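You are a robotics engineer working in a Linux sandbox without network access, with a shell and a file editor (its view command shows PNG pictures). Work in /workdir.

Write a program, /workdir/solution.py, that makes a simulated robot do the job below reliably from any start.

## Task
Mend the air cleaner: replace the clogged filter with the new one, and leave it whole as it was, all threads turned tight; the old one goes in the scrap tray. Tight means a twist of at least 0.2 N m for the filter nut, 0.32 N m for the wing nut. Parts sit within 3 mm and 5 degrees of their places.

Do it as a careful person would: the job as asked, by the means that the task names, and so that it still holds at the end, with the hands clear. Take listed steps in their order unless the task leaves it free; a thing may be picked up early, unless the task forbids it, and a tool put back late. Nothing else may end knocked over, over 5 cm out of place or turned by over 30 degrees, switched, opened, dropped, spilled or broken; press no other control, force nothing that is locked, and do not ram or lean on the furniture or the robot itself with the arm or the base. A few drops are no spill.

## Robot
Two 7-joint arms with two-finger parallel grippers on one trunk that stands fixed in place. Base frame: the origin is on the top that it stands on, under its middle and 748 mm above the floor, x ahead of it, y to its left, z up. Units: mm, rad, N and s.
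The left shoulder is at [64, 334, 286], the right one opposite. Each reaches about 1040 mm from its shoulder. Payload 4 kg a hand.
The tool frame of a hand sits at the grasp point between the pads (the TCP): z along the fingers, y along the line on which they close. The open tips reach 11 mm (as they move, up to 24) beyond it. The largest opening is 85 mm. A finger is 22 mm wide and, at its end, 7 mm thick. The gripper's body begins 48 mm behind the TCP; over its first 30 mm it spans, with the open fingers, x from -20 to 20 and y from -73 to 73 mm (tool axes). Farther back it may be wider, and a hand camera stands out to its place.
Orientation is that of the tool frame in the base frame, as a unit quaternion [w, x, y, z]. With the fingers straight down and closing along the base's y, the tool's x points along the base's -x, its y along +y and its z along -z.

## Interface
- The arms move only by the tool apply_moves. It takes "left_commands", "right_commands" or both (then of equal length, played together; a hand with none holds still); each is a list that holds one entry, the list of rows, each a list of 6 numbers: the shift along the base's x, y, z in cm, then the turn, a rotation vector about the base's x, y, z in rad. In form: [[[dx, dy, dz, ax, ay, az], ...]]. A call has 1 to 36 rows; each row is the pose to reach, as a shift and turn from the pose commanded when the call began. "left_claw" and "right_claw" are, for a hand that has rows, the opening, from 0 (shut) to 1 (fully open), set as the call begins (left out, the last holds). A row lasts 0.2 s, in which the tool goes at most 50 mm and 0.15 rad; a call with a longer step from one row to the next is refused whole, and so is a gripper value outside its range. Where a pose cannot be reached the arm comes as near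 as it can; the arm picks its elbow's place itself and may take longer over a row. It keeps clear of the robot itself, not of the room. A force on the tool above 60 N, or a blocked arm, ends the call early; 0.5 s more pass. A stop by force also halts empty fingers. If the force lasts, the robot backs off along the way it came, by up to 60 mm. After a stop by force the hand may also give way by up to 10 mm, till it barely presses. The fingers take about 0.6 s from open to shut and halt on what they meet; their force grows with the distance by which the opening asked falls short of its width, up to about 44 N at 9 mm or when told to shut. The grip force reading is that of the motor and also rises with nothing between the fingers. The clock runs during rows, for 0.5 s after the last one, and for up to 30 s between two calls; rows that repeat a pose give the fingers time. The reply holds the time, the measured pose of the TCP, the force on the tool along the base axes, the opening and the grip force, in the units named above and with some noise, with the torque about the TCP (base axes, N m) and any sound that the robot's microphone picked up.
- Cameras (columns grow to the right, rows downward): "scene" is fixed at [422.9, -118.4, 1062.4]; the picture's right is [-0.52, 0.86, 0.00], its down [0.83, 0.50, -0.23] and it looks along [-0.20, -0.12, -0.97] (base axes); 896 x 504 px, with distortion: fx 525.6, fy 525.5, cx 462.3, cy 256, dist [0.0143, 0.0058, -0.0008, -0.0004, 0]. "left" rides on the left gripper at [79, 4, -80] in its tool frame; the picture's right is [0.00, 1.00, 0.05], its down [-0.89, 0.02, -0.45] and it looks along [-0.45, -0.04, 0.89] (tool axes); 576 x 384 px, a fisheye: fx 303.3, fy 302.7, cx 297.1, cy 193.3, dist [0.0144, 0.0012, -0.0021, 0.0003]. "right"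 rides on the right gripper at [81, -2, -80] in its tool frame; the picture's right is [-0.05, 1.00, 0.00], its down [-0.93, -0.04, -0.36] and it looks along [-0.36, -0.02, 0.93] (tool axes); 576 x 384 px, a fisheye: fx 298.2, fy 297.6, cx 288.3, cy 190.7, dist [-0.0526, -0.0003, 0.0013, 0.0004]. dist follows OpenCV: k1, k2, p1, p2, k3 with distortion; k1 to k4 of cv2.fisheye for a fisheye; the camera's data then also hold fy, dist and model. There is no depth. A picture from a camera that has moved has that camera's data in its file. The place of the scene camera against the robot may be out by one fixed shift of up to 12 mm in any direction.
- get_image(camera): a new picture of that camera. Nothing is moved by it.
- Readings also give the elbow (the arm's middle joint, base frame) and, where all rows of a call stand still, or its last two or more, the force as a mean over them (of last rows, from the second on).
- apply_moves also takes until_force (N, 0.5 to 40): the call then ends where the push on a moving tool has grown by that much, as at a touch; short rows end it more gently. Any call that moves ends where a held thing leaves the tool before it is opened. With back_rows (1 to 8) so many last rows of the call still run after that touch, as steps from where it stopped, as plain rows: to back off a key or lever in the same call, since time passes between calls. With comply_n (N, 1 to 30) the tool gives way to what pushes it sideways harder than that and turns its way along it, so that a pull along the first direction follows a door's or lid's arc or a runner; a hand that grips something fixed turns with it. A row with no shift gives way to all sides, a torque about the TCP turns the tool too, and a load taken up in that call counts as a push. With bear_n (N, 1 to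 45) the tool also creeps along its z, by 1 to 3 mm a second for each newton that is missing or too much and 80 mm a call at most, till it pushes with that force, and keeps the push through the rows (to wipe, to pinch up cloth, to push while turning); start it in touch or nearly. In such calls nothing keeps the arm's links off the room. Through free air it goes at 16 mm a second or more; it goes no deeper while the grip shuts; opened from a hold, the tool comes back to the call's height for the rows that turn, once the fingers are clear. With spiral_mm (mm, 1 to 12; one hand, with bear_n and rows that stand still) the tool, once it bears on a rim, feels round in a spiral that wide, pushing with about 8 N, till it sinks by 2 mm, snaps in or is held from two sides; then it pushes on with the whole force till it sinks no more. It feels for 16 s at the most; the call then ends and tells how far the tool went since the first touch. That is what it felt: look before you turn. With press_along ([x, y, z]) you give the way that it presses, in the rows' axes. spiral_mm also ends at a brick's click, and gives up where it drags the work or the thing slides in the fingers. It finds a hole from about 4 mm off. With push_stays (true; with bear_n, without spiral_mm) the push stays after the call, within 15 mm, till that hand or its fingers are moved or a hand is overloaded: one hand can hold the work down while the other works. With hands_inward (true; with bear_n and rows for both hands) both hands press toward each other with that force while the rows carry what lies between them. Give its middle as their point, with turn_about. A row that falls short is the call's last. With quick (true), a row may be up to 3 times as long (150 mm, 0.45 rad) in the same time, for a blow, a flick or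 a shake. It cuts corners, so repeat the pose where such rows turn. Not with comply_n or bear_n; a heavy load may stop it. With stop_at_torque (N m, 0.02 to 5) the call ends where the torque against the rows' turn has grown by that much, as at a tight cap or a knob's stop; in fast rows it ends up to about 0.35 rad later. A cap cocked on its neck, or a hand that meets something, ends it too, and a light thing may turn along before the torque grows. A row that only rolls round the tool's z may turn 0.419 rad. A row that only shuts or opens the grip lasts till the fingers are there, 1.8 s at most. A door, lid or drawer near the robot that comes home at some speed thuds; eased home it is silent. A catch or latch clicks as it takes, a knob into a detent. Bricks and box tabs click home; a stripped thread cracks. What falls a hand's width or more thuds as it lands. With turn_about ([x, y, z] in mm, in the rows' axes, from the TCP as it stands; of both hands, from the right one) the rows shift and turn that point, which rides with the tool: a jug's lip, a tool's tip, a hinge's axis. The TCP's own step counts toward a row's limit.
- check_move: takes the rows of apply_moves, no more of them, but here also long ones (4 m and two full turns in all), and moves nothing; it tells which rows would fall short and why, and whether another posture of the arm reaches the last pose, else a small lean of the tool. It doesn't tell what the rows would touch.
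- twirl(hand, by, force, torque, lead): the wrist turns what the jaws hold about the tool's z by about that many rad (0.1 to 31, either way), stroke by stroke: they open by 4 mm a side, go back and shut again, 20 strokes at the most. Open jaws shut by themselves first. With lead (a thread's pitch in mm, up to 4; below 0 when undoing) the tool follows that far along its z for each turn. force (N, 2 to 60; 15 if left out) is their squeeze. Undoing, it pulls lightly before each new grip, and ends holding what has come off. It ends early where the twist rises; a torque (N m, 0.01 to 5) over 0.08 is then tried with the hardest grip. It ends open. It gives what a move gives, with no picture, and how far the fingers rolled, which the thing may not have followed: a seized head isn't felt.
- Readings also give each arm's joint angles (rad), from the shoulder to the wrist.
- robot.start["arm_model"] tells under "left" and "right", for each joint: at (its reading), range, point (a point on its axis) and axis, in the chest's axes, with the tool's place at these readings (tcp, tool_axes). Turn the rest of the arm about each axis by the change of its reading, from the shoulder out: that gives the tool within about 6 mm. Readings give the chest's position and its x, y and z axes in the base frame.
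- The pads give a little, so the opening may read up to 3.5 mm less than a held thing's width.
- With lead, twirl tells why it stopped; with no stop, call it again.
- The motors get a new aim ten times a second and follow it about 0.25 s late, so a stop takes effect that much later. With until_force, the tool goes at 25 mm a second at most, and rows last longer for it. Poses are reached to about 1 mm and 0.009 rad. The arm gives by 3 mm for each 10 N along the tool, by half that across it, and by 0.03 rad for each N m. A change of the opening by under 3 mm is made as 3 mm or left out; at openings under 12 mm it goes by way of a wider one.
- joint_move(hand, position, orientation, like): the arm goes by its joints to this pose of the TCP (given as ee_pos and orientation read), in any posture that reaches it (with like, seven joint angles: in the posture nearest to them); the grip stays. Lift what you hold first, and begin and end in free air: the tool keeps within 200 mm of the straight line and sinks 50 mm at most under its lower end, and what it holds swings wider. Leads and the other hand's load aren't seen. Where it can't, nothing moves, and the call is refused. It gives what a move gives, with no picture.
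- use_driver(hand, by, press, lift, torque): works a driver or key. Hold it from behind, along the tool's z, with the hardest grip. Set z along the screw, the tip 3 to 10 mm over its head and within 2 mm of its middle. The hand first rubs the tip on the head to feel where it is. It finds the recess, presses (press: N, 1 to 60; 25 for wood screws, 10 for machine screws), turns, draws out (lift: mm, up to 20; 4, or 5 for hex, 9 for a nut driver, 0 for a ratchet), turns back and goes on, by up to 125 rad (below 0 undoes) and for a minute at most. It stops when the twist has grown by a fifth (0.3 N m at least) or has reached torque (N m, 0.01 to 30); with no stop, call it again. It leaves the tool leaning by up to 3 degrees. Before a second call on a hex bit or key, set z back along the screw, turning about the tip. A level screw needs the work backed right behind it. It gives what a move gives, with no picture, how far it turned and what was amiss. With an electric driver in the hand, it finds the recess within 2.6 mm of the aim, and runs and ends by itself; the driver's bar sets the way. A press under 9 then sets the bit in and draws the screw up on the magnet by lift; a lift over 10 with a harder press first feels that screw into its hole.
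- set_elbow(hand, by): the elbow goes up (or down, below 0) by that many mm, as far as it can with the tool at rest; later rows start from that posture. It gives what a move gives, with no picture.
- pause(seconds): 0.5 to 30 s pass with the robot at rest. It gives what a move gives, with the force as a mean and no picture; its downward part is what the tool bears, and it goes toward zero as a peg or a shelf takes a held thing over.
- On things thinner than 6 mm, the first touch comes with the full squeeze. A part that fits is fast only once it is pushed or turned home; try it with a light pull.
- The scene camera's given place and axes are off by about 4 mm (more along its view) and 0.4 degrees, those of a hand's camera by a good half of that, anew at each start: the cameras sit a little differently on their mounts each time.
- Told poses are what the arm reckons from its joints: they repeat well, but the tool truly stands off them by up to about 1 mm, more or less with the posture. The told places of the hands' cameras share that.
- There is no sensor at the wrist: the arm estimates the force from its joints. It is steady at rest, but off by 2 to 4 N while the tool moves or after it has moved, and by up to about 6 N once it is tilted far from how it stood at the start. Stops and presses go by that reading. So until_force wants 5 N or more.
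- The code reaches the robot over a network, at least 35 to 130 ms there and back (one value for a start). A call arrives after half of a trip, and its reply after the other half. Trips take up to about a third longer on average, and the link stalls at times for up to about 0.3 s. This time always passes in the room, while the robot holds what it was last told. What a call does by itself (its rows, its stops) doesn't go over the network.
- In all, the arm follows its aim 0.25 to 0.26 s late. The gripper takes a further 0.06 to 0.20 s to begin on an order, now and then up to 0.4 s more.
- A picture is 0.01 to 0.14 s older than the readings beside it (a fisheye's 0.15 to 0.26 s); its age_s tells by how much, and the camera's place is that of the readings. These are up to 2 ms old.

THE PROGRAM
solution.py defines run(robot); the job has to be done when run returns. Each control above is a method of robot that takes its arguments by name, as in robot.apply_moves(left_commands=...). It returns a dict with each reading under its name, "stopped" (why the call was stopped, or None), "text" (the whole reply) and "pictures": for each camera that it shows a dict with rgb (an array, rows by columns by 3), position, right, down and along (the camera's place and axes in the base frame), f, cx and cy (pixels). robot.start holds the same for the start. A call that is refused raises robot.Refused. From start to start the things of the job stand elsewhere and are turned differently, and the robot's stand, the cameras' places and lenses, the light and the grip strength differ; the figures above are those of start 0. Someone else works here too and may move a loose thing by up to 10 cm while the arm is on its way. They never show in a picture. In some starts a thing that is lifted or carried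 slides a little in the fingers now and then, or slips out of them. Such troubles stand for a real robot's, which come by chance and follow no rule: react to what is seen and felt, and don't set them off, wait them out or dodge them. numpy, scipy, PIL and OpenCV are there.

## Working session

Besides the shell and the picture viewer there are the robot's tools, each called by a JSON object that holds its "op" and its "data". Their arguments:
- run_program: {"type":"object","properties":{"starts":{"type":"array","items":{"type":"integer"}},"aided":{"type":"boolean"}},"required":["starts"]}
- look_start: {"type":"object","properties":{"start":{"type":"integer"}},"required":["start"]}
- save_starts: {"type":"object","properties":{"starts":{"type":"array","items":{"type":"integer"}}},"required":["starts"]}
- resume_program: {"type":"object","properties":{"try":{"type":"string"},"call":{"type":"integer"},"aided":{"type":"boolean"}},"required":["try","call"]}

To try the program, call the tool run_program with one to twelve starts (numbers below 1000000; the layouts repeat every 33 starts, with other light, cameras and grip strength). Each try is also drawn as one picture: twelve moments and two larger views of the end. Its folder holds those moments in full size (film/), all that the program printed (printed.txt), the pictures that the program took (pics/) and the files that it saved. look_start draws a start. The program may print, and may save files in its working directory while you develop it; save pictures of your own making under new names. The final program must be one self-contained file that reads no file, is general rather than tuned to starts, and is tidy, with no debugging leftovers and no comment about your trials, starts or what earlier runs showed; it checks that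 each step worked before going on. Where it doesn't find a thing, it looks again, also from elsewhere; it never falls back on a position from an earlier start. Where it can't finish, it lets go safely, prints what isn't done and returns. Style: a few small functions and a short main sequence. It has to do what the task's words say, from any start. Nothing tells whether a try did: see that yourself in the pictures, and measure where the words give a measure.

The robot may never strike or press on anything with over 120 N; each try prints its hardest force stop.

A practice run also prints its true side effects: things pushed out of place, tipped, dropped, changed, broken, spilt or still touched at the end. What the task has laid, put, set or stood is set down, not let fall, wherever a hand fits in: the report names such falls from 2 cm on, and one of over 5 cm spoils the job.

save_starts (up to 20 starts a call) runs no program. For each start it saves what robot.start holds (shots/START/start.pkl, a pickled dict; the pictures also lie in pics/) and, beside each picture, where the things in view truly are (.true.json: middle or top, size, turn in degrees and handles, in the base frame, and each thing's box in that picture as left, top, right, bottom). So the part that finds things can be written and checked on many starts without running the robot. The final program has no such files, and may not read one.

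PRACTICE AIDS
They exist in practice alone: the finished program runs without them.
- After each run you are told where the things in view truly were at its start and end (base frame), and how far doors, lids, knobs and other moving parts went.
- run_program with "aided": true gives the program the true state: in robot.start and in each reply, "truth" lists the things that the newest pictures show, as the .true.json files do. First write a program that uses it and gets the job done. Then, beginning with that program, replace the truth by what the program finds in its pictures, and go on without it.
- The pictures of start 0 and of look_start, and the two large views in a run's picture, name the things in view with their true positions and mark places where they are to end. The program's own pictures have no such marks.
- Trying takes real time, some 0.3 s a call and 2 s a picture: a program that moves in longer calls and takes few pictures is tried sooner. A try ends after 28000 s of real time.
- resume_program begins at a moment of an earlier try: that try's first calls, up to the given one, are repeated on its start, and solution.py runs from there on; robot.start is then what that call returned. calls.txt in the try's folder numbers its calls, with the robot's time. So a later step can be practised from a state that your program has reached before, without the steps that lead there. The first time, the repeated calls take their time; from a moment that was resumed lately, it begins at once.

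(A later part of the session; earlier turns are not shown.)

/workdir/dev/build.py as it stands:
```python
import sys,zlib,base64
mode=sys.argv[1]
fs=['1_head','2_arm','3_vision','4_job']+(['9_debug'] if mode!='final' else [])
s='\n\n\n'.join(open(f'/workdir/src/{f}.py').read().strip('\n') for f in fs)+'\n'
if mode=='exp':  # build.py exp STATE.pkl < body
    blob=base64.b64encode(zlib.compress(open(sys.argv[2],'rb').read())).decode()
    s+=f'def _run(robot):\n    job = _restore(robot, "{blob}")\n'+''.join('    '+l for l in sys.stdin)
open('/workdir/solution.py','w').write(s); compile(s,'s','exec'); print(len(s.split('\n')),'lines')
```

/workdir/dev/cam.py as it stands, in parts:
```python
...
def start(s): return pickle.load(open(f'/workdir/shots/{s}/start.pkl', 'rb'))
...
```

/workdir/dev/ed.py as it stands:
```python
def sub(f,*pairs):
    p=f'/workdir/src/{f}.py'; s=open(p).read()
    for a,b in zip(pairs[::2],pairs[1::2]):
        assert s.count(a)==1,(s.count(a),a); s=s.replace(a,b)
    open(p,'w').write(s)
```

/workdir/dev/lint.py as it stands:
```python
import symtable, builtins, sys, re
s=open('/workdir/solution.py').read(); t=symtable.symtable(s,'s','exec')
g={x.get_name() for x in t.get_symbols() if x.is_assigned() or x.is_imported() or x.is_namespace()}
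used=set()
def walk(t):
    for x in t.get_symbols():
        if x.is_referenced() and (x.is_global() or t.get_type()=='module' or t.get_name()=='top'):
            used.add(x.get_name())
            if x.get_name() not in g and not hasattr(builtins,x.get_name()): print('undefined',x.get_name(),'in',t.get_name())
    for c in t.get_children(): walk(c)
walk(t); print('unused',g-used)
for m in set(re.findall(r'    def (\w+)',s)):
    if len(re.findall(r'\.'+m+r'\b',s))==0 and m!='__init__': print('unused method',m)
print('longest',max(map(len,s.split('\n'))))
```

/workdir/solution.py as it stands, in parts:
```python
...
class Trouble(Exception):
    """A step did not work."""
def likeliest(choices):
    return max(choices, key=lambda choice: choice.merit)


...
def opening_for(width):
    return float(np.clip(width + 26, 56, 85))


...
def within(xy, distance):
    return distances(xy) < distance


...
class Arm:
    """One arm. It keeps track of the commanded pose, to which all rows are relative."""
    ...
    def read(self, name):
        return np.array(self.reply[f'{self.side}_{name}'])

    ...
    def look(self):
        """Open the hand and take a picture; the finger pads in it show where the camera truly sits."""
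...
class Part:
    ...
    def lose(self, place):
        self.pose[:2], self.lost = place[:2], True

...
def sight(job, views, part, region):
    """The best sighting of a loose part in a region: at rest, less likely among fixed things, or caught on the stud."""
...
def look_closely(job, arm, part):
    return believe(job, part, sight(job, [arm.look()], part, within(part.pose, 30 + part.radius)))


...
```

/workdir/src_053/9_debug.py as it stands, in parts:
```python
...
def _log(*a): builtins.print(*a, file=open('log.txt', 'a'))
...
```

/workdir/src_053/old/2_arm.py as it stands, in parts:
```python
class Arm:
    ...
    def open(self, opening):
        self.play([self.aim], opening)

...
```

```bash
cd /workdir/dev; python - <<'E'
from ed import sub
sub('4_job','''def look_closely(job, arm, part):
    return believe(job, part, sight(job, [arm.look()], part, within(part.pose, 30 + part.radius)))
''','''def look_closely(job, arm, part):
    """True if the part shows near its place. One that was long sought may rest oddly, so less of it has to."""
    sighting = sight(job, [arm.look()], part, within(part.pose, 30 + part.radius))
    return believe(job, part, sighting, CLEARLY if len(part.missed) < 3 else BARELY)
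''',
'def believe(job, part, sighting, least=0.42):','def believe(job, part, sighting, least=CLEARLY):',
'believe(job, part, sightings[-1], least=0.4):','believe(job, part, sightings[-1], CLEARLY - 0.02):',
'likeliest(sightings), least=0.3):','likeliest(sightings), BARELY):',
'    if min(shown) < 0.3:','    if min(shown) < BARELY:')
sub('1_head','''LYING = np.pi / 2
''','''CLEARLY, BARELY = 0.42, 0.3     # shares of a part's edges that have to show
LYING = np.pi / 2
''')
E
cat > drops.txt <<'E'
_play = Arm.play
_done = {}
def _drop_play(self, poses, opening=None, **options):
    names = [f.name for f in traceback.extract_stack()]
    if self.load and names[-2] == 'travel' and 'free_hands' not in names:
        part = self.load; key = part.name, 'lower_onto_stud' in names
        if key not in _done:
            rng = _done[key] = np.random.default_rng([SEED, len(_done), int(abs(self.robot.start['left_ee_pos'][0]) * 10)])
            if rng.random() < CHANCE[part.name]:
                k = max(1, int(len(poses) * (rng.uniform(0.5, 1) if key[1] or part.name == 'new filter' else rng.uniform(0, 0.4))))
                _play(self, poses[:k]); _log('DROP', _S.n, part.name, _f(self.aim, 0))
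                _play(self, poses[k - 1:k + 2], opening=opening_for(part.waist)); part.lose(self.aim)
                raise Trouble(f'TEST DROP {part.name}')
    if _S.n > 1300: raise RuntimeError('too long')
    return _play(self, poses, opening, **options)
Arm.play = _drop_play
E
cd ..; python dev/build.py final; python dev/lint.py; python dev/build.py debug; (echo "SEED = 1; CHANCE = {'wing nut': 1, 'filter nut': .6, 'filter cover': .5, 'new filter': .5, 'clogged filter': .6}"; cat dev/drops.txt) >> solution.py; python -c "import ast;ast.parse(open('solution.py').read())"
```

```text
1211 lines
unused {'run'}
longest 120
1275 lines
```

{"op": "resume_program", "data": {"try": "054_start429", "call": 99999}}

```text
refused: call: 1 to 1733 in that try
```

{"op": "run_program", "data": {"starts": [440,443,446,449,452,455,458,461,464,467,470,471], "aided": true}}

```text
start 440: the program ran to its end; ended at 1464 s after 1206 calls; force stops 0; side effects: cleaner cover on the floor; picture: runs/055_start440/film.png
truly, at the start (base frame, mm): new filter middle [65.0, -205.0, 28.0], turned -153.0 degrees; filter cover middle [179.0, -138.0, 93.0], turned 93.0 degrees; wing nut middle [179.0, -138.0, 151.0], turned 93.0 degrees; cleaner scrap top [134.0, 109.0, 2.0], turned 104.0 degrees
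truly, at the end (base frame, mm): new filter middle [65.0, -205.0, 28.0], turned -153.0 degrees; filter nut middle [179.0, -138.0, 116.0], turned 26.0 degrees; wing nut middle [261.0, -230.0, 8.0], turned 58.0 degrees; clogged filter middle [179.0, -138.0, 76.0], turned 93.0 degrees; cleaner scrap top [134.0, 109.0, 2.0], turned 104.0 degrees
123 put_aside: TEST DROP wing nut
142 put_aside: TEST DROP filter cover
240 put_aside: the filter cover was not found
336 put_aside: the filter cover was not found
432 put_aside: the filter cover was not found
530 put_aside: the filter cover was not found
626 put_aside: the filter cover was not found
722 put_aside: the filter cover was not found
818 put_aside: the filter cover was not found
916 put_aside: the filter cover was not found
1012 put_aside: the filter cover was not found
1108 put_aside: the filter cover was not found
1204 put_aside: the filter cover was not found
1206 Not done: put aside the filter cover
1206 Not done: put aside the filter nut
1206 Not done: scrap the clogged filter
1206 Not done: put on the new filter
1206 Not done: put on the filter nut
1206 Not done: put on the filter cover
1206 Not done: put on the wing nut
END cpu 124

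start 443: the program ran to its end; ended at 1629 s after 805 calls; force stops 0; side effects: none; picture: runs/055_start443/film.png
truly, at the start (base frame, mm): new filter middle [200.0, 264.0, 25.0], turned -14.0 degrees; filter cover middle [146.0, 132.0, 88.0], turned -86.0 degrees; wing nut middle [146.0, 132.0, 144.0], turned -86.0 degrees; cleaner scrap top [172.0, -117.0, -1.0], turned -58.0 degrees; leaflet middle [435.0, 158.0, 128.0], turned -96.0 degrees; scrap tray middle [172.0, -117.0, 12.0], turned -58.0 degrees
truly, at the end (base frame, mm): filter cover middle [146.0, 133.0, 88.0], turned -86.0 degrees; wing nut middle [146.0, 132.0, 144.0], turned 108.0 degrees; clogged filter middle [171.0, -118.0, 28.0], turned -175.0 degrees
113 put_aside: TEST DROP wing nut
230 scrap: TEST DROP clogged filter
324 scrap: the clogged filter could not be picked up
555 put_on: TEST DROP filter nut
678 put_on: the wing nut slipped out of the hand
698 put_on: TEST DROP wing nut
END cpu 143

start 446: the program ran to its end; ended at 1869 s after 1180 calls; force stops 0; side effects: none; picture: runs/055_start446/film.png
truly, at the start (base frame, mm): new filter middle [220.0, 385.0, 28.0], turned 139.0 degrees; filter cover middle [121.0, 164.0, 91.0], turned -85.0 degrees; wing nut middle [121.0, 164.0, 147.0], turned -85.0 degrees; cleaner scrap top [139.0, -148.0, 3.0], turned -83.0 degrees; leaflet middle [428.0, 75.0, 122.0], turned -102.0 degrees; scrap tray middle [139.0, -148.0, 16.0], turned -83.0 degrees
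truly, at the end (base frame, mm): new filter middle [122.0, 165.0, 75.0], turned 63.0 degrees; filter cover middle [331.0, -209.0, 45.0], turned -84.0 degrees; filter nut middle [169.0, 131.0, 11.0], turned -29.0 degrees; wing nut middle [256.0, 256.0, 9.0], turned 52.0 degrees; clogged filter middle [138.0, -148.0, 32.0], turned -69.0 degrees; cleaner scrap top [139.0, -148.0, 3.0], turned -83.0 degrees
109 put_aside: TEST DROP wing nut
222 put_aside: TEST DROP filter nut
394 put_on: TEST DROP filter nut
405 put_on: something is in the way to the filter nut
408 put_on: something is in the way to the filter nut
526 put_on: the filter nut could not be picked up
650 put_on: the right arm has no way to where it has to go
680 put_on: the right arm has no way to where it has to go
864 put_on: the filter nut could not be picked up
957 put_on: the filter nut could not be picked up
1081 put_on: the right arm has no way to where it has to go
1117 put_on: the right arm has no way to where it has to go
1147 put_on: the right arm has no way to where it has to go
1177 put_on: the right arm has no way to where it has to go
1180 Not done: put on the filter nut
1180 Not done: put on the filter cover
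1180 Not done: put on the wing nut
END cpu 287

start 449: the program ran to its end; ended at 1248 s after 683 calls; force stops 0; side effects: none; picture: runs/055_start449/film.png
truly, at the start (base frame, mm): new filter middle [133.0, 107.0, 28.0], turned -4.0 degrees; filter cover middle [147.0, -42.0, 92.0], turned -91.0 degrees; wing nut middle [147.0, -42.0, 150.0], turned -173.0 degrees; cleaner scrap top [227.0, -324.0, 2.0], turned -107.0 degrees; leaflet middle [481.0, -186.0, 138.0], turned -92.0 degrees; scrap tray middle [227.0, -324.0, 15.0], turned -107.0 degrees
truly, at the end (base frame, mm): filter cover middle [147.0, -41.0, 92.0], turned -76.0 degrees; wing nut middle [147.0, -42.0, 149.0], turned 125.0 degrees; clogged filter middle [225.0, -327.0, 32.0], turned -57.0 degrees; cleaner scrap top [227.0, -324.0, 2.0], turned -107.0 degrees
107 put_aside: TEST DROP wing nut
215 put_aside: TEST DROP filter nut
242 scrap: TEST DROP clogged filter
471 put_on: TEST DROP filter cover
512 put_on: TEST DROP wing nut
END cpu 94

start 452: the program ran to its end; ended at 1561 s after 764 calls; force stops 0; side effects: none; picture: runs/055_start452/film.png
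truly, at the start (base frame, mm): new filter middle [78.0, 553.0, 27.0], turned -137.0 degrees; filter cover middle [96.0, 189.0, 94.0], turned -85.0 degrees; wing nut middle [96.0, 189.0, 152.0], turned -85.0 degrees; cleaner scrap top [254.0, -70.0, 1.0], turned -65.0 degrees; leaflet middle [371.0, 324.0, 130.0], turned -68.0 degrees; scrap tray middle [254.0, -70.0, 15.0], turned -65.0 degrees
truly, at the end (base frame, mm): filter cover middle [97.0, 189.0, 94.0], turned 153.0 degrees; wing nut middle [96.0, 189.0, 152.0], turned -173.0 degrees; clogged filter middle [252.0, -70.0, 31.0], turned -31.0 degrees
117 put_aside: TEST DROP wing nut
199 put_aside: TEST DROP filter nut
298 put_on: TEST DROP new filter
378 put_on: TEST DROP filter nut
491 put_on: TEST DROP filter cover
560 put_on: TEST DROP wing nut
END cpu 321

start 455: the program ran to its end; ended at 1858 s after 1280 calls; force stops 0; side effects: none; picture: runs/055_start455/film.png
truly, at the start (base frame, mm): new filter middle [124.0, 191.0, 25.0], turned -39.0 degrees; filter cover middle [147.0, 65.0, 92.0], turned -89.0 degrees; wing nut middle [147.0, 65.0, 151.0], turned -89.0 degrees; cleaner scrap top [70.0, -169.0, -2.0], turned -102.0 degrees; leaflet middle [475.0, 134.0, 137.0], turned -77.0 degrees
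truly, at the end (base frame, mm): new filter middle [147.0, 65.0, 75.0], turned -105.0 degrees; filter cover middle [313.0, -12.0, 43.0], turned 117.0 degrees; filter nut middle [147.0, 65.0, 114.0], turned 23.0 degrees; wing nut middle [282.0, 76.0, 4.0], turned 88.0 degrees; clogged filter middle [69.0, -171.0, 29.0], turned -46.0 degrees; cleaner scrap top [70.0, -169.0, -2.0], turned -102.0 degrees
111 put_aside: TEST DROP wing nut
156 put_aside: TEST DROP filter cover
246 scrap: TEST DROP clogged filter
578 scrap: the fingers do not get round the clogged filter
769 put_on: the filter nut slipped out of the hand
872 put_on: the right arm has no way to where it has to go
945 put_on: the right arm has no way to where it has to go
991 put_on: the right arm has no way to where it has to go
1037 put_on: the right arm has no way to where it has to go
1040 put_on: the filter cover slipped out of the hand
1074 put_on: the right arm has no way to where it has to go
1108 put_on: the right arm has no way to where it has to go
1142 put_on: the right arm has no way to where it has to go
1176 put_on: the right arm has no way to where it has to go
1210 put_on: the right arm has no way to where it has to go
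1244 put_on: the right arm has no way to where it has to go
1278 put_on: the right arm has no way to where it has to go
1280 Not done: put on the filter cover
1280 Not done: put on the wing nut
END cpu 561

start 458: the program ran to its end; ended at 1115 s after 604 calls; force stops 0; side effects: none; picture: runs/055_start458/film.png
truly, at the start (base frame, mm): new filter middle [244.0, 318.0, 24.0], turned -145.0 degrees; filter cover middle [138.0, 44.0, 92.0], turned -91.0 degrees; wing nut middle [138.0, 44.0, 154.0], turned 179.0 degrees; cleaner scrap top [200.0, -271.0, -4.0], turned -82.0 degrees; leaflet middle [467.0, 67.0, 124.0], turned -93.0 degrees
truly, at the end (base frame, mm): filter cover middle [138.0, 43.0, 92.0], turned -123.0 degrees; wing nut middle [138.0, 44.0, 152.0], turned -146.0 degrees; clogged filter middle [195.0, -272.0, 28.0], turned -151.0 degrees; cleaner scrap top [200.0, -273.0, -4.0], turned -82.0 degrees
111 put_aside: TEST DROP wing nut
211 put_aside: the filter nut slipped out of the hand
238 scrap: TEST DROP clogged filter
312 put_on: TEST DROP new filter
462 put_on: TEST DROP wing nut
END cpu 76

start 461: the program ran to its end; ended at 748 s after 772 calls; force stops 0; side effects: none; picture: runs/055_start461/film.png
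truly, at the start (base frame, mm): new filter middle [223.0, 270.0, 31.0], turned 148.0 degrees; filter cover middle [120.0, 77.0, 100.0], turned -83.0 degrees; wing nut middle [120.0, 77.0, 161.0], turned -83.0 degrees; cleaner scrap top [167.0, -173.0, 3.0], turned -95.0 degrees; leaflet middle [448.0, 10.0, 131.0], turned -96.0 degrees
truly, at the end (base frame, mm): new filter middle [71.0, 253.0, 29.0], turned -89.0 degrees; filter cover middle [302.0, -511.0, 49.0], turned 97.0 degrees; filter nut middle [370.0, 155.0, 8.0], turned -40.0 degrees; wing nut middle [240.0, -17.0, 9.0], turned -169.0 degrees; clogged filter middle [165.0, -175.0, 35.0], turned -52.0 degrees; cleaner scrap top [167.0, -173.0, 3.0], turned -95.0 degrees
121 put_aside: TEST DROP wing nut
138 put_aside: the filter cover slipped out of the hand
233 put_aside: TEST DROP filter nut
326 put_on: TEST DROP new filter
364 put_on: the right arm has no way to where it has to go
394 put_on: the right arm has no way to where it has to go
424 put_on: the right arm has no way to where it has to go
462 put_on: the right arm has no way to where it has to go
492 put_on: the right arm has no way to where it has to go
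522 put_on: the right arm has no way to where it has to go
552 put_on: the right arm has no way to where it has to go
680 put_on: the right arm has no way to where it has to go
710 put_on: the right arm has no way to where it has to go
740 put_on: the right arm has no way to where it has to go
770 put_on: the right arm has no way to where it has to go
772 Not done: put on the new filter
772 Not done: put on the filter nut
772 Not done: put on the filter cover
772 Not done: put on the wing nut
END cpu 75

start 464: the program ran to its end; ended at 2734 s after 1301 calls; force stops 0; side effects: cleaner filter old was dropped, not set down; picture: runs/055_start464/film.png
truly, at the start (base frame, mm): new filter middle [289.0, 252.0, 27.0], turned -98.0 degrees; filter cover middle [151.0, -49.0, 89.0], turned -95.0 degrees; wing nut middle [151.0, -49.0, 145.0], turned -162.0 degrees; cleaner scrap top [205.0, -298.0, 2.0], turned -77.0 degrees; leaflet middle [465.0, -35.0, 137.0], turned -82.0 degrees; scrap tray middle [205.0, -298.0, 15.0], turned -77.0 degrees
truly, at the end (base frame, mm): new filter middle [289.0, 252.0, 27.0], turned -98.0 degrees; filter cover middle [307.0, -154.0, 43.0], turned -157.0 degrees; filter nut middle [222.0, -189.0, 6.0], turned 129.0 degrees; wing nut middle [330.0, -45.0, 7.0], turned -173.0 degrees; clogged filter middle [246.0, -117.0, 25.0], turned 74.0 degrees; cleaner scrap top [181.0, -303.0, 2.0], turned -78.0 degrees; scrap tray middle [181.0, -303.0, 15.0], turned -78.0 degrees; leaflet middle [465.0, -35.0, 137.0], turned -82.0 degrees
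99 put_aside: TEST DROP wing nut
177 put_aside: TEST DROP filter nut
204 scrap: TEST DROP clogged filter
454 scrap: the fingers did not get the clogged filter
1022 scrap: the clogged filter could not be picked up
1049 scrap: the fingers did not get the clogged filter
FAIL RuntimeError('too long')

start 467: the program ran to its end; ended at 1404 s after 655 calls; force stops 0; side effects: none; picture: runs/055_start467/film.png
truly, at the start (base frame, mm): new filter middle [252.0, 529.0, 29.0], turned -31.0 degrees; filter cover middle [141.0, 217.0, 94.0], turned -90.0 degrees; wing nut middle [141.0, 217.0, 151.0], turned -90.0 degrees; cleaner scrap top [179.0, -128.0, 3.0], turned -104.0 degrees; leaflet middle [397.0, 247.0, 141.0], turned -88.0 degrees
truly, at the end (base frame, mm): filter cover middle [144.0, 216.0, 99.0], turned -89.0 degrees; wing nut middle [216.0, 241.0, 9.0], turned 99.0 degrees; clogged filter middle [178.0, -129.0, 33.0], turned -84.0 degrees; cleaner scrap top [179.0, -128.0, 3.0], turned -104.0 degrees
114 put_aside: TEST DROP wing nut
215 scrap: TEST DROP clogged filter
312 put_on: TEST DROP new filter
442 put_on: something is in the way to the wing nut
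445 put_on: something is in the way to the wing nut
448 put_on: something is in the way to the wing nut
451 put_on: something is in the way to the wing nut
547 put_on: something is in the way to the wing nut
552 put_on: something is in the way to the wing nut
555 put_on: something is in the way to the wing nut
558 put_on: something is in the way to the wing nut
653 put_on: something is in the way to the wing nut
653 put_on: no hand can get to the wing nut or to its place
653 put_on: no hand can get to the wing nut or to its place
653 put_on: no hand can get to the wing nut or to its place
655 Not done: put on the wing nut
END cpu 350

start 470: the program ran to its end; ended at 741 s after 667 calls; force stops 0; side effects: none; picture: runs/055_start470/film.png
truly, at the start (base frame, mm): new filter middle [119.0, 229.0, 32.0], turned 70.0 degrees; filter cover middle [149.0, 120.0, 102.0], turned -94.0 degrees; wing nut middle [149.0, 120.0, 165.0], turned -127.0 degrees; cleaner scrap top [90.0, -156.0, 4.0], turned -90.0 degrees; leaflet middle [442.0, -17.0, 132.0], turned -91.0 degrees
truly, at the end (base frame, mm): new filter middle [119.0, 229.0, 32.0], turned 70.0 degrees; filter cover middle [360.0, -346.0, 50.0], turned -97.0 degrees; filter nut middle [274.0, 78.0, 8.0], turned 43.0 degrees; wing nut middle [240.0, 299.0, 11.0], turned -117.0 degrees; clogged filter middle [90.0, -156.0, 36.0], turned -50.0 degrees; cleaner scrap top [91.0, -156.0, 4.0], turned -90.0 degrees
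97 put_aside: TEST DROP wing nut
221 put_aside: TEST DROP filter nut
276 scrap: TEST DROP clogged filter
300 scrap: something is in the way to the clogged filter
314 scrap: something is in the way to the clogged filter
425 scrap: the left arm has no way to where it has to go
455 scrap: the left arm has no way to where it has to go
485 scrap: the left arm has no way to where it has to go
515 scrap: the left arm has no way to where it has to go
545 scrap: the left arm has no way to where it has to go
575 scrap: the left arm has no way to where it has to go
605 scrap: the left arm has no way to where it has to go
635 scrap: the left arm has no way to where it has to go
665 scrap: the left arm has no way to where it has to go
667 Not done: scrap the clogged filter
667 Not done: put on the new filter
667 Not done: put on the filter nut
667 Not done: put on the filter cover
667 Not done: put on the wing nut
END cpu 85

start 471: the program ran to its end; ended at 1573 s after 1200 calls; force stops 0; side effects: cleaner cover on the floor; picture: runs/055_start471/film.png
truly, at the start (base frame, mm): new filter middle [308.0, -555.0, 22.0], turned 14.0 degrees; filter cover middle [208.0, -257.0, 82.0], turned 85.0 degrees; wing nut middle [208.0, -257.0, 136.0], turned 85.0 degrees; cleaner scrap top [152.0, 67.0, -2.0], turned 86.0 degrees
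truly, at the end (base frame, mm): new filter middle [308.0, -555.0, 22.0], turned 14.0 degrees; filter cover middle [1012.0, -452.0, -708.0], turned 22.0 degrees; filter nut middle [208.0, -257.0, 102.0], turned 85.0 degrees; wing nut middle [313.0, -239.0, 3.0], turned 73.0 degrees; clogged filter middle [208.0, -257.0, 67.0], turned 85.0 degrees; cleaner scrap top [152.0, 67.0, -2.0], turned 86.0 degrees
111 put_aside: TEST DROP wing nut
130 put_aside: TEST DROP filter cover
228 put_aside: the filter cover was not found
324 put_aside: the filter cover was not found
422 put_aside: the filter cover was not found
518 put_aside: the filter cover was not found
616 put_aside: the filter cover was not found
712 put_aside: the filter cover was not found
810 put_aside: the filter cover was not found
906 put_aside: the filter cover was not found
1004 put_aside: the filter cover was not found
1100 put_aside: the filter cover was not found
1198 put_aside: the filter cover was not found
1200 Not done: put aside the filter cover
1200 Not done: put aside the filter nut
1200 Not done: scrap the clogged filter
1200 Not done: put on the new filter
1200 Not done: put on the filter nut
1200 Not done: put on the filter cover
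1200 Not done: put on the wing nut
END cpu 120
```

```bash
cd /workdir; cat > dev/S.sh <<'E'
# S.sh RUN FROM TO : compact log
awk -v a=$2 -v b=$3 '{n=$1+0; if(n>0) c=n; if(c>=a && c<=b) print}' /workdir/runs/$1/log.txt | grep -v '0.00/0.00' | sed -E 's/ check [a-z_\/]* (left|right) hand would fall short: / CHK /; s/\(1 is at the shoulder\)//; s/ F=[-0-9 ]* Tz=[-0-9.]*//; s/\.\. \(row [0-9]+//' | awk '{k=$2 $3 $5 $6 $7; if($2=="CHK" && k==p) next; p=k; print}' | cut -c1-${4:-150}
E
bash dev/S.sh 055_start470 274 430 | grep -v 'align\|/look ' | tail -60
```

```text
321 582 l overlook/look/_drop_play p=199.1 -110.2 262.0 y=-0.00 w=85.2
324 587 l approach/travel/_drop_play p=323.4 -108.5 116.1 y=-2.50 l=0.20 w=85.2
325 590 l approach/touch/_drop_play p=323.8 -108.6 84.6 y=-2.50 l=0.20 w=85.2
326 590 l look_closely/look/_drop_play p=323.8 -108.9 85.2 y=-2.50 l=0.20 w=85.2
327 FIT clogged filter x1 0.66/0.55 at 306 -123 30 yaw=217 tilt=90 0s | err=0.0 -0.4 1.1 yaw=-53.0 tilt=90
329 595 l approach/travel/_drop_play p=282.9 -139.9 91.2 y=-2.50 l=0.20 w=85.2
330 596 l approach/touch/_drop_play p=282.7 -140.2 85.2 y=-2.50 l=0.20 w=85.2
331 597 l look_closely/look/_drop_play p=282.8 -140.3 85.5 y=-2.50 l=0.20 w=85.2
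332 FIT clogged filter x1 0.67/0.56 at 306 -123 30 yaw=216 tilt=90 0s | err=0.1 -0.2 1.1 yaw=-53.0 tilt=90
335 602 l pick/touch/_drop_play p=283.9 -139.3 41.0 y=-2.51 l=0.20 w=85.2
336 603 l pick/grasp/_drop_play p=283.8 -139.4 41.3 y=-2.51 l=0.20 w=58.0
337 CHK row 21: joint 4 at its end ; short by 11.0 mm and 0.0 rad; another posture of the arm reac
339 612 l travel/_drop_play/_drop_play p=307.1 384.7 72.2 y=0.17 l=0.20 w=58.0
340 614 l travel/_drop_play/_drop_play p=211.9 532.2 67.9 y=0.93 l=0.20 w=58.0
341 616 l set_down/touch/_drop_play p=211.7 531.6 41.3 y=0.93 l=0.20 w=58.0 TOUCH
342 618 l set_down/release/_drop_play p=212.1 532.1 41.2 y=0.93 l=0.20 w=84.0
343 619 l set_down/release/_drop_play p=217.3 539.2 85.7 y=0.93 l=0.20 w=84.0
344 619 l look_closely/look/_drop_play p=217.2 538.9 85.3 y=0.93 l=0.20 w=84.0
345 FIT clogged filter x1 0.78/0.70 at 196 510 30 yaw=54 tilt=90 1s | err=1.0 0.1 1.1 yaw=144.0 tilt=90
347 623 l approach/travel/_drop_play p=216.4 537.2 168.1 y=0.94 l=0.60 w=84.0
348 628 l approach/touch/_drop_play p=216.5 536.8 85.7 y=0.94 l=0.60 w=84.0
349 629 l look_closely/look/_drop_play p=216.5 536.9 86.0 y=0.94 l=0.60 w=84.0
350 FIT clogged filter x1 0.89/0.81 at 196 511 30 yaw=54 tilt=90 1s | err=1.4 1.4 1.1 yaw=144.0 tilt=90
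353 634 l pick/touch/_drop_play p=216.2 539.3 40.9 y=0.94 l=0.60 w=84.0
354 636 l pick/grasp/_drop_play p=216.2 539.4 41.0 y=0.94 l=0.60 w=58.0
355 CHK row 21: joint 4 at its end ; short by 26.0 mm and 0.14 rad; another posture of the arm rea
357 644 l travel/_drop_play/_drop_play p=304.1 135.2 127.3 y=-0.42 w=58.0
358 649 l travel/_drop_play/_drop_play p=259.3 -65.1 101.8 y=-1.92 l=-0.92 w=58.0
359 652 l set_down/touch/_drop_play p=258.5 -66.0 69.9 y=-1.92 l=-0.92 w=58.0 TOUCH
360 653 l set_down/release/_drop_play p=258.5 -66.0 69.9 y=-1.92 l=-0.92 w=84.0
361 654 l set_down/release/_drop_play p=270.7 -32.0 97.6 y=-1.92 l=-0.92 w=84.0
362 655 l look_closely/look/_drop_play p=270.7 -32.1 97.5 y=-1.92 l=-0.92 w=84.0
363 FIT clogged filter x1 0.72/0.72 at 255 -77 32 yaw=0 tilt=0 0s | err=0.8 0.2 0.2 yaw=-35.0 tilt=0
365 660 l approach/travel/_drop_play p=254.6 -76.7 112.9 y=-2.92 w=84.0
366 661 l approach/touch/_drop_play p=255.0 -76.5 113.2 y=-2.92 w=84.0
367 662 l look_closely/look/_drop_play p=255.0 -76.5 113.3 y=-2.92 w=84.0
368 FIT clogged filter x1 0.44/0.36 at 289 -40 30 yaw=311 tilt=90 1s | err=40.4 -45.9 -1.9 yaw=-35.0 tilt=0
370 670 l park/travel/_drop_play p=200.0 701.1 399.0 y=1.20 w=84.0
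372 679 r travel/_drop_play/_drop_play p=297.1 -84.2 222.1 y=-0.87 l=-0.19 w=85.2
373 681 r travel/_drop_play/_drop_play p=301.6 -56.2 91.2 y=-0.85 l=-0.20 w=85.2
374 682 r approach/touch/_drop_play p=302.0 -55.4 85.3 y=-0.86 l=-0.20 w=85.2
375 683 r look_closely/look/_drop_play p=302.2 -55.4 85.7 y=-0.86 l=-0.20 w=85.2
376 FIT clogged filter x1 0.51/0.51 at 248 7 32 yaw=0 tilt=0 0s | err=-1.1 1.0 0.2 yaw=-35.0 tilt=0
378 690 r park/travel/_drop_play p=198.0 -700.6 398.9 y=-1.20 w=85.2
380 698 l travel/_drop_play/_drop_play p=265.7 106.8 223.1 y=-0.72 w=84.0
381 701 l travel/_drop_play/_drop_play p=248.2 8.1 113.0 y=-1.04 w=84.0
382 702 l approach/touch/_drop_play p=248.2 8.1 113.5 y=-1.04 w=84.0
383 702 l look_closely/look/_drop_play p=248.2 8.1 113.5 y=-1.04 w=84.0
384 FIT clogged filter x1 0.71/0.71 at 248 6 32 yaw=0 tilt=0 0s | err=-0.8 -0.2 0.2 yaw=-35.0 tilt=0
387 707 l pick/touch/_drop_play p=248.1 5.4 68.3 y=-1.05 w=84.0
388 709 l pick/grasp/_drop_play p=247.6 5.1 68.5 y=-1.05 w=59.5
390 713 l set_down/travel/_drop_play p=88.7 -156.2 117.1 y=-1.31 w=59.5
391 716 l set_down/touch/_drop_play p=88.9 -156.0 72.9 y=-1.31 w=59.5 TOUCH
392 717 l set_down/release/_drop_play p=88.9 -156.0 72.9 y=-1.31 w=85.2
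393 718 l set_down/release/_drop_play p=89.0 -156.1 117.7 y=-1.31 w=85.2
394 719 l look_closely/look/_drop_play p=89.0 -156.0 117.8 y=-1.31 w=85.2
395 FIT clogged filter x1 0.84/0.86 at 89 -156 36 yaw=0 tilt=0 0s | err=-0.6 -0.2 0.2 yaw=-50.0 tilt=0
396 CHK row 13: the arm would meet the robot's body; short by 8.0 mm and 0.087 rad; another posture of the arm reaches t
!! scrap: the left arm has no way to where it has to go
426 CHK row 13: the arm would meet the robot's body; short by 8.0 mm and 0.087 rad; another posture of the arm reaches t
```

```bash
cd /workdir; bash dev/S.sh 055_start461 324 470 | grep -v 'align\|/look ' | head -40; echo; bash dev/S.sh 055_start455 830 1110 | grep -v 'align\|/look ' | head -60
```

```text
325 600 r lower_onto_stud/travel/_drop_play p=146.8 127.5 241.4 y=0.34 w=57.5
DROP 325 new filter 147 127 241 0 0
326 602 r lower_onto_stud/travel/_drop_play p=129.1 94.1 241.5 y=0.11 w=85.1 q=1.1 0.4 -0.4 1.6 0.2 1.2 -1.5 heard: thud
!! put_on: TEST DROP new filter
328 603 r overlook/travel/_drop_play p=199.6 48.6 261.0 y=0.00 w=85.1
329 604 r overlook/look/_drop_play p=199.3 49.1 260.9 y=0.01 w=85.1
332 606 r overlook/travel/_drop_play p=199.9 139.1 261.0 y=0.01 w=85.1
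333 606 r overlook/look/_drop_play p=200.0 139.2 261.1 y=0.01 w=85.1
334 FIT new filter x2 0.75/0.82 at 72 253 29 yaw=2 tilt=90 1s | err=1.0 0.2 0.2 yaw=-89.0 tilt=90
335 CHK row 27: the arm would meet the other arm; short by 6.0 mm and 0.017 rad; no clear posture reaches the last pose
!! put_on: the right arm has no way to where it has to go
365 CHK row 28: the arm would meet the other arm; short by 4.0 mm and 0.087 rad; no clear posture reaches the last pose
!! put_on: the right arm has no way to where it has to go
395 CHK row 25: the arm would meet the other arm; short by 9.0 mm and 0.017 rad; no clear posture reaches the last pose
!! put_on: the right arm has no way to where it has to go
426 615 r overlook/travel/_drop_play p=200.1 48.1 261.1 y=0.01 w=85.1
427 616 r overlook/look/_drop_play p=200.1 48.7 261.1 y=0.01 w=85.1
430 618 r overlook/travel/_drop_play p=199.8 139.0 260.7 y=0.01 w=85.1
431 618 r overlook/look/_drop_play p=199.9 138.9 260.7 y=0.01 w=85.1
432 FIT new filter x2 0.76/0.63 at 72 253 29 yaw=3 tilt=90 1s | err=0.8 0.0 0.2 yaw=-89.0 tilt=90
433 CHK row 28: the arm would meet the other arm; short by 6.0 mm and 0.122 rad; no clear posture reaches the last pose
!! put_on: the right arm has no way to where it has to go
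463 CHK row 20: the arm would meet the other arm; short by 8.0 mm and 0.157 rad; no clear posture reaches the last pose

830 1666 r screw_down/regrasp/_drop_play p=147.3 64.9 133.3 y=2.92 w=56.0
831 1668 r regrasp/grasp/_drop_play p=146.8 64.9 134.0 y=2.93 w=26.9
832 1670 r put_on/screw_down/_drop_play p=147.1 65.2 133.7 y=1.34 w=26.9 TORQUE
833 1671 r put_on/screw_down/_drop_play p=147.2 65.3 133.6 y=1.26 w=27.2
834 1672 r put_on/screw_down/_drop_play p=147.2 65.2 133.6 y=1.15 w=27.2
835 1673 r put_on/screw_down/_drop_play p=147.3 65.3 133.6 y=1.02 w=27.5
836 1674 r put_on/release/_drop_play p=147.3 65.4 133.6 y=1.00 w=56.3
837 1675 r put_on/release/_drop_play p=146.8 65.0 178.4 y=1.00 w=56.3
840 1678 r put_on/feel_top/_drop_play p=148.2 64.3 162.1 y=0.98 w=13.4
841 1680 r feel_top/touch/_drop_play p=147.9 65.0 146.4 y=0.98 w=13.4 TOUCH
842 1681 r put_on/feel_top/_drop_play p=148.0 64.6 176.1 y=0.98 w=13.4
== 842 put_on filter cover bench=-6.2 scale=1.037 stud=147.3 64.9 -0.22 2.92
843 CHK row 32: joint 6 at its end ; short by 11.0 mm and 0.105 rad; another posture of the arm r
!! put_on: the right arm has no way to where it has to go
874 1688 r approach/travel/_drop_play p=380.0 39.1 178.8 y=0.61 l=-0.59 w=85.1
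875 1692 r approach/touch/_drop_play p=380.1 39.5 92.2 y=0.60 l=-0.59 w=85.1
876 1693 r look_closely/look/_drop_play p=380.0 39.4 92.0 y=0.61 l=-0.59 w=85.1
877 FIT filter cover x1 0.55/0.85 at 352 22 36 yaw=34 tilt=90 1s | err=-1.3 0.3 0.3 yaw=125.0 tilt=90
880 1699 r pick/touch/_drop_play p=378.6 40.3 49.3 y=0.60 l=-0.60 w=73.6
881 1700 r pick/grasp/_drop_play p=378.2 39.6 52.3 y=0.60 l=-0.60 w=55.7
883 1706 r set_down/travel/_drop_play p=294.9 -155.2 80.0 y=-0.65 l=-0.60 w=46.4
884 1708 r set_down/touch/_drop_play p=295.5 -155.2 59.7 y=-0.65 l=-0.60 w=46.7 TOUCH
885 1709 r set_down/release/_drop_play p=295.3 -155.1 59.6 y=-0.65 l=-0.60 w=73.0
886 1711 r set_down/release/_drop_play p=273.9 -139.0 96.2 y=-0.65 l=-0.60 w=73.0
887 1712 r look_closely/look/_drop_play p=274.0 -139.9 96.4 y=-0.65 l=-0.60 w=85.1
888 FIT filter cover x1 0.57/0.89 at 265 -132 36 yaw=322 tilt=90 1s | err=-0.2 -0.4 0.3 yaw=53.0 tilt=90
890 1718 r approach/travel/_drop_play p=304.1 -163.4 111.7 y=-0.67 l=0.61 w=85.1
891 1719 r approach/touch/_drop_play p=304.6 -164.2 91.6 y=-0.67 l=0.60 w=85.1
892 1720 r look_closely/look/_drop_play p=304.9 -164.2 91.9 y=-0.67 l=0.60 w=85.1
893 FIT filter cover x1 0.55/0.64 at 266 -133 36 yaw=323 tilt=90 1s | err=1.1 -0.8 0.3 yaw=53.0 tilt=90
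896 1726 r pick/touch/_drop_play p=306.2 -162.1 47.4 y=-0.64 l=0.59 w=73.3
897 1728 r pick/grasp/_drop_play p=306.4 -162.2 47.5 y=-0.64 l=0.60 w=46.7
898 CHK row 5: joint 4 at its end ; short by 1.0 mm and 0.314 rad; another posture of the arm reac
900 1736 r travel/_drop_play/_drop_play p=240.3 232.7 127.6 y=0.16 l=0.07 w=46.7
901 1740 r travel/_drop_play/_drop_play p=240.1 232.6 131.6 y=1.67 l=-0.92 w=46.7
902 1743 r set_down/touch/_drop_play p=239.8 232.8 96.6 y=1.67 l=-0.92 w=46.7 TOUCH
903 1744 r set_down/release/_drop_play p=239.7 232.8 96.5 y=1.67 l=-0.92 w=73.0
904 1746 r set_down/release/_drop_play p=243.8 197.0 123.7 y=1.67 l=-0.92 w=73.0
905 1747 r look_closely/look/_drop_play p=243.6 196.7 123.7 y=1.67 l=-0.92 w=85.1
906 FIT filter cover x1 0.65/1.15 at 239 239 43 yaw=0 tilt=0 1s | err=0.0 -1.4 -0.4 yaw=152.0 tilt=0
908 1752 r approach/travel/_drop_play p=238.7 238.9 139.2 y=1.46 w=85.1
909 1753 r approach/touch/_drop_play p=238.5 238.9 140.1 y=1.46 w=85.1
910 1754 r look_closely/look/_drop_play p=238.6 238.9 140.1 y=1.46 w=85.1
911 FIT filter cover x1 0.53/1.03 at 239 239 43 yaw=0 tilt=0 1s | err=-0.4 -1.0 -0.4 yaw=152.0 tilt=0
914 1759 r pick/touch/_drop_play p=238.4 239.1 95.3 y=1.46 w=73.3
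915 1761 r pick/grasp/_drop_play p=238.5 239.1 95.4 y=1.46 w=47.7
916 CHK row 21: the arm would meet the robot's body; short by 75.0 mm and 0.052 rad; another posture of the arm reaches
918 CHK row 5: joint 7 at its end ; short by 0.0 mm and 0.297 rad; another posture of the arm reac
919 CHK row 32: the arm would meet the robot's body; short by 0.0 mm and 0.297 rad; another posture of the arm reaches 
920 CHK row 5: joint 7 at its end ; short by 0.0 mm and 0.297 rad; another posture of the arm reac
921 CHK row 32: the arm would meet the robot's body; short by 0.0 mm and 0.314 rad; another posture of the arm reaches 
923 CHK row 5: joint 7 at its end ; short by 0.0 mm and 0.297 rad; another posture of the arm reac
924 CHK row 32: the arm would meet the robot's body; short by 0.0 mm and 0.297 rad; another posture of the arm reaches 
925 CHK row 5: joint 7 at its end ; short by 0.0 mm and 0.297 rad; another posture of the arm reac
926 CHK row 15: the arm would meet the robot's body; short by 8.0 mm and 0.052 rad; another posture of the arm reaches 
929 CHK row 5: joint 7 at its end ; short by 0.0 mm and 0.297 rad; another posture of the arm reac
931 CHK row 18: the arm would meet the robot's body; short by 9.0 mm and 0.07 rad; another posture of the arm reaches t
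932 CHK row 5: joint 7 at its end ; short by 0.0 mm and 0.332 rad; another posture of the arm reac
933 CHK row 32: the arm would meet the robot's body; short by 0.0 mm and 0.262 rad; another posture of the arm reaches 
935 CHK row 5: joint 7 at its end ; short by 0.0 mm and 0.332 rad; another posture of the arm reac
```

```bash
cd /workdir; sed -i 's/ | cut -c1/ | sed "s#\/_drop_play##g" | cut -c1/' dev/S.sh; bash dev/S.sh 055_start446 392 530 | grep -v 'align\|/look \|/travel \|CHK' | head -44; echo; bash dev/S.sh 055_start464 202 460 | grep -v 'align\|/look \|travel \|CHK' | head -70
```

```text
DROP 393 filter nut 162 162 184 0 0
!! put_on: TEST DROP filter nut
402 FIT filter nut x2 0.77/0.89 at 169 130 7 yaw=0 tilt=0 1s | err=0.4 -0.8 -4.0 yaw=-29.0 tilt=180
402 FIT filter nut x2 0.26/0.26 at 123 162 108 yaw=12 tilt=34 1s | err=-46.4 31.2 96.7 yaw=-29.0 tilt=180
405 708 r approach/touch p=169.1 133.1 113.6 y=0.34 w=85.1 TOUCH
!! put_on: something is in the way to the filter nut
408 716 r approach/touch p=169.0 133.9 113.8 y=1.53 w=85.1 TOUCH
!! put_on: something is in the way to the filter nut
411 727 r approach/touch p=169.2 132.7 69.7 y=-0.26 w=85.1
413 FIT filter nut x1 0.71/0.96 at 169 131 7 yaw=0 tilt=180 0s | err=-0.4 0.2 -4.0 yaw=-29.0 tilt=180
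418 750 l approach/touch p=178.0 131.3 70.0 y=-0.07 l=0.60 w=85.1
420 FIT filter nut x1 0.71/0.76 at 164 132 7 yaw=0 tilt=180 0s | err=-4.6 0.8 -4.0 yaw=-29.0 tilt=180
423 755 l pick/touch p=173.8 130.8 68.3 y=-0.08 l=0.60 w=56.4 TOUCH
424 756 l put_on/pick p=173.7 131.0 70.9 y=-0.08 l=0.60 w=56.4
427 764 l approach/touch p=173.0 130.9 70.8 y=-0.08 l=0.60 w=85.1
429 FIT filter nut x1 0.72/0.78 at 164 131 7 yaw=0 tilt=180 0s | err=-4.6 0.5 -4.0 yaw=-29.0 tilt=180
432 769 l pick/touch p=174.7 130.6 68.1 y=-0.08 l=0.60 w=56.4 TOUCH
433 769 l put_on/pick p=174.7 130.7 71.1 y=-0.09 l=0.60 w=56.4
436 778 l approach/touch p=173.1 126.9 70.7 y=-0.49 l=0.61 w=85.1
438 FIT filter nut x1 0.63/0.71 at 165 134 7 yaw=0 tilt=180 0s | err=-3.6 3.2 -4.0 yaw=-29.0 tilt=180
441 784 l pick/touch p=173.9 129.8 55.6 y=-0.48 l=0.60 w=56.4 TOUCH
442 784 l put_on/pick p=174.2 129.7 58.7 y=-0.48 l=0.60 w=56.4
445 794 l approach/touch p=169.8 126.6 70.4 y=-1.07 l=0.60 w=85.1
447 FIT filter nut x1 0.66/0.80 at 167 136 7 yaw=0 tilt=180 0s | err=-2.0 5.0 -4.0 yaw=-29.0 tilt=180
450 799 l pick/touch p=171.6 126.9 67.1 y=-1.07 l=0.60 w=56.4 TOUCH
451 799 l put_on/pick p=171.7 127.2 69.7 y=-1.07 l=0.60 w=56.4
455 813 r travel p=268.2 -105.5 221.8 y=-0.39 l=0.42 w=85.1
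456 817 r travel p=176.3 139.0 179.8 y=-0.06 l=0.60 w=85.1
457 823 r approach/touch p=175.5 138.6 70.7 y=-0.06 l=0.60 w=85.1
459 FIT filter nut x1 0.75/0.85 at 164 131 7 yaw=0 tilt=180 0s | err=-5.0 0.3 -4.0 yaw=-29.0 tilt=180
462 828 r pick/touch p=174.2 132.0 69.7 y=-0.04 l=0.59 w=56.4 TOUCH
463 828 r put_on/pick p=174.0 130.9 71.8 y=-0.05 l=0.59 w=56.4
466 838 r approach/touch p=172.8 126.9 70.2 y=-0.45 l=0.60 w=85.1
468 FIT filter nut x1 0.70/0.81 at 165 134 7 yaw=0 tilt=180 0s | err=-4.2 2.9 -4.0 yaw=-29.0 tilt=180
471 843 r pick/touch p=173.4 130.7 55.9 y=-0.45 l=0.60 w=56.4 TOUCH
472 844 r put_on/pick p=173.2 129.4 60.0 y=-0.46 l=0.60 w=56.4
477 866 l approach/touch p=172.9 130.4 70.7 y=-0.28 l=0.61 w=85.1
479 FIT filter nut x1 0.68/0.78 at 164 132 7 yaw=0 tilt=180 0s | err=-4.6 1.4 -4.0 yaw=-29.0 tilt=180
482 870 l pick/touch p=174.2 129.8 63.8 y=-0.29 l=0.60 w=56.4 TOUCH
483 871 l put_on/pick p=173.9 129.9 66.3 y=-0.29 l=0.60 w=56.4
487 885 r travel p=268.5 -109.2 222.1 y=-0.38 l=0.42 w=85.1
488 888 r travel p=172.8 132.2 180.1 y=-0.05 l=0.60 w=85.1
489 895 r approach/touch p=173.4 132.0 70.6 y=-0.05 l=0.60 w=85.1
491 FIT filter nut x1 0.75/0.86 at 164 132 7 yaw=0 tilt=180 0s | err=-5.0 0.6 -4.0 yaw=-29.0 tilt=180

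DROP 203 clogged filter 155 -68 216 -0 0
!! scrap: TEST DROP clogged filter
220 FIT clogged filter x2 0.75/0.67 at 247 -117 26 yaw=164 tilt=90 9s | err=1.0 -0.2 0.5 yaw=74.0 tilt=90
220 FIT clogged filter x2 0.40/0.40 at 159 -61 74 yaw=17 tilt=29 2s | err=-86.7 55.6 49.4 yaw=74.0 tilt=90
223 403 l approach/touch p=228.0 -111.8 83.2 y=-0.27 w=84.8
225 FIT clogged filter x1 0.62/0.54 at 246 -117 26 yaw=343 tilt=90 0s | err=-0.2 0.2 0.5 yaw=74.0 tilt=90
231 424 r approach/touch p=274.2 -125.8 81.1 y=-0.28 l=0.60 w=85.3
233 FIT clogged filter x1 0.32/0.24 at 277 -119 26 yaw=231 tilt=90 0s | err=31.4 -1.6 0.5 yaw=74.0 tilt=90
236 432 l travel/unwind p=200.2 699.8 400.1 y=1.20 w=84.8
237 joint_move {'hand': 'left', 'position': [258.91518984661263, 580.6646110807947, 380.0], 'orientation': [5.5136483084885744e-17, 0.9004471023526769
245 FIT clogged filter x2 0.75/0.47 at 247 -117 26 yaw=163 tilt=90 9s | err=0.8 -0.2 0.5 yaw=74.0 tilt=90
245 FIT clogged filter x2 0.41/0.41 at 165 -60 79 yaw=17 tilt=32 2s | err=-80.6 56.9 54.1 yaw=74.0 tilt=90
253 FIT clogged filter x2 0.73/0.45 at 247 -118 26 yaw=164 tilt=90 9s | err=1.4 -1.2 0.5 yaw=74.0 tilt=90
253 FIT clogged filter x2 0.42/0.42 at 167 -50 79 yaw=59 tilt=38 2s | err=-79.4 67.4 54.3 yaw=74.0 tilt=90
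261 FIT clogged filter x2 0.49/0.37 at 347 -22 26 yaw=186 tilt=90 7s | err=101.0 94.5 0.5 yaw=74.0 tilt=90
261 FIT clogged filter x2 0.33/0.33 at 148 -64 107 yaw=204 tilt=44 2s | err=-98.0 52.6 81.7 yaw=74.0 tilt=90
269 FIT clogged filter x2 0.35/0.38 at 292 -263 26 yaw=11 tilt=90 9s | err=46.1 -146.4 0.5 yaw=74.0 tilt=90
269 FIT clogged filter x2 0.44/0.44 at 166 -62 71 yaw=124 tilt=45 2s | err=-80.0 54.9 45.5 yaw=74.0 tilt=90
279 FIT clogged filter x2 0.36/0.34 at 349 14 26 yaw=177 tilt=90 9s | err=103.4 130.8 0.5 yaw=74.0 tilt=90
279 FIT clogged filter x2 0.21/0.21 at 163 -57 112 yaw=98 tilt=28 2s | err=-82.6 60.2 87.3 yaw=74.0 tilt=90
287 FIT clogged filter x2 0.32/0.27 at 325 -6 27 yaw=0 tilt=180 10s | err=79.0 111.5 2.4 yaw=74.0 tilt=90
287 FIT clogged filter x2 0.24/0.24 at 150 -33 75 yaw=317 tilt=27 1s | err=-96.2 84.0 49.9 yaw=74.0 tilt=90
297 FIT clogged filter x2 0.43/0.35 at 151 23 26 yaw=300 tilt=90 9s | err=-95.2 140.0 0.5 yaw=74.0 tilt=90
307 FIT clogged filter x2 0.46/0.37 at 292 -266 26 yaw=12 tilt=90 9s | err=45.8 -149.0 0.5 yaw=74.0 tilt=90
315 FIT clogged filter x2 0.41/0.32 at 236 -258 30 yaw=201 tilt=90 7s | err=-10.4 -141.1 4.5 yaw=74.0 tilt=90
325 FIT clogged filter x2 0.29/0.10 at 296 302 27 yaw=0 tilt=0 7s | err=49.9 418.8 2.4 yaw=74.0 tilt=90
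333 FIT clogged filter x2 0.39/0.11 at 143 332 26 yaw=131 tilt=90 7s | err=-102.6 449.4 0.5 yaw=74.0 tilt=90
337 651 l approach/touch p=227.1 -110.4 81.4 y=-0.29 w=84.8
339 FIT clogged filter x1 0.64/0.36 at 246 -117 26 yaw=343 tilt=90 0s | err=-0.2 0.0 0.5 yaw=74.0 tilt=90
345 672 r approach/touch p=274.7 -125.3 80.6 y=-0.29 l=0.59 w=85.3
347 FIT clogged filter x1 0.24/0.26 at 222 -69 27 yaw=0 tilt=180 0s | err=-24.0 47.8 2.4 yaw=74.0 tilt=90
357 FIT clogged filter x2 0.41/0.33 at 238 -238 26 yaw=191 tilt=90 9s | err=-8.4 -121.4 0.5 yaw=74.0 tilt=90
357 FIT clogged filter x2 0.42/0.42 at 166 -50 76 yaw=302 tilt=37 2s | err=-80.2 67.0 51.3 yaw=74.0 tilt=90
365 FIT clogged filter x2 0.42/0.34 at 239 -234 26 yaw=187 tilt=90 9s | err=-6.7 -117.4 0.5 yaw=74.0 tilt=90
365 FIT clogged filter x2 0.42/0.42 at 166 -38 85 yaw=339 tilt=26 2s | err=-79.8 79.0 59.8 yaw=74.0 tilt=90
373 FIT clogged filter x2 0.48/0.37 at 347 -22 26 yaw=186 tilt=90 8s | err=100.9 95.0 0.5 yaw=74.0 tilt=90
373 FIT clogged filter x2 0.33/0.33 at 147 -66 109 yaw=201 tilt=41 2s | err=-98.7 51.2 84.1 yaw=74.0 tilt=90
381 FIT clogged filter x2 0.52/0.44 at 229 -244 26 yaw=192 tilt=90 9s | err=-17.4 -127.2 0.5 yaw=74.0 tilt=90
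381 FIT clogged filter x2 0.45/0.45 at 167 -62 70 yaw=114 tilt=45 2s | err=-79.4 55.0 45.0 yaw=74.0 tilt=90
391 FIT clogged filter x2 0.37/0.34 at 343 -74 26 yaw=196 tilt=90 9s | err=97.4 43.0 0.5 yaw=74.0 tilt=90
391 FIT clogged filter x2 0.20/0.20 at 165 -52 104 yaw=122 tilt=25 2s | err=-81.0 64.8 78.7 yaw=74.0 tilt=90
399 FIT clogged filter x2 0.31/0.26 at 325 -5 27 yaw=0 tilt=180 11s | err=79.0 111.8 2.4 yaw=74.0 tilt=90
399 FIT clogged filter x2 0.25/0.25 at 152 -33 71 yaw=-17 tilt=36 1s | err=-93.6 84.0 46.1 yaw=74.0 tilt=90
409 FIT clogged filter x2 0.42/0.34 at 153 24 26 yaw=300 tilt=90 9s | err=-92.8 141.2 0.5 yaw=74.0 tilt=90
419 FIT clogged filter x2 0.46/0.37 at 292 -266 26 yaw=12 tilt=90 9s | err=45.8 -149.1 0.5 yaw=74.0 tilt=90
427 FIT clogged filter x2 0.39/0.30 at 240 -260 30 yaw=203 tilt=90 7s | err=-6.3 -142.5 4.5 yaw=74.0 tilt=90
437 FIT clogged filter x2 0.28/0.10 at 295 301 27 yaw=0 tilt=0 8s | err=49.0 418.4 2.4 yaw=74.0 tilt=90
445 FIT clogged filter x2 0.36/0.12 at 347 244 26 yaw=340 tilt=90 9s | err=101.0 361.0 0.5 yaw=74.0 tilt=90
450 894 l take_off/reach_round p=159.6 -45.4 132.5 y=-1.16 w=80.0
451 896 l reach_round/touch p=159.8 -45.4 102.2 y=-1.16 w=80.0
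452 898 l take_off/grasp p=151.4 -49.5 102.4 y=-1.17 w=7.1
453 900 l grasp/release p=151.4 -49.4 102.3 y=-1.17 w=56.5
454 901 l grasp/release p=159.6 -45.0 147.4 y=-1.16 w=56.1
!! scrap: the fingers did not get the clogged filter
```

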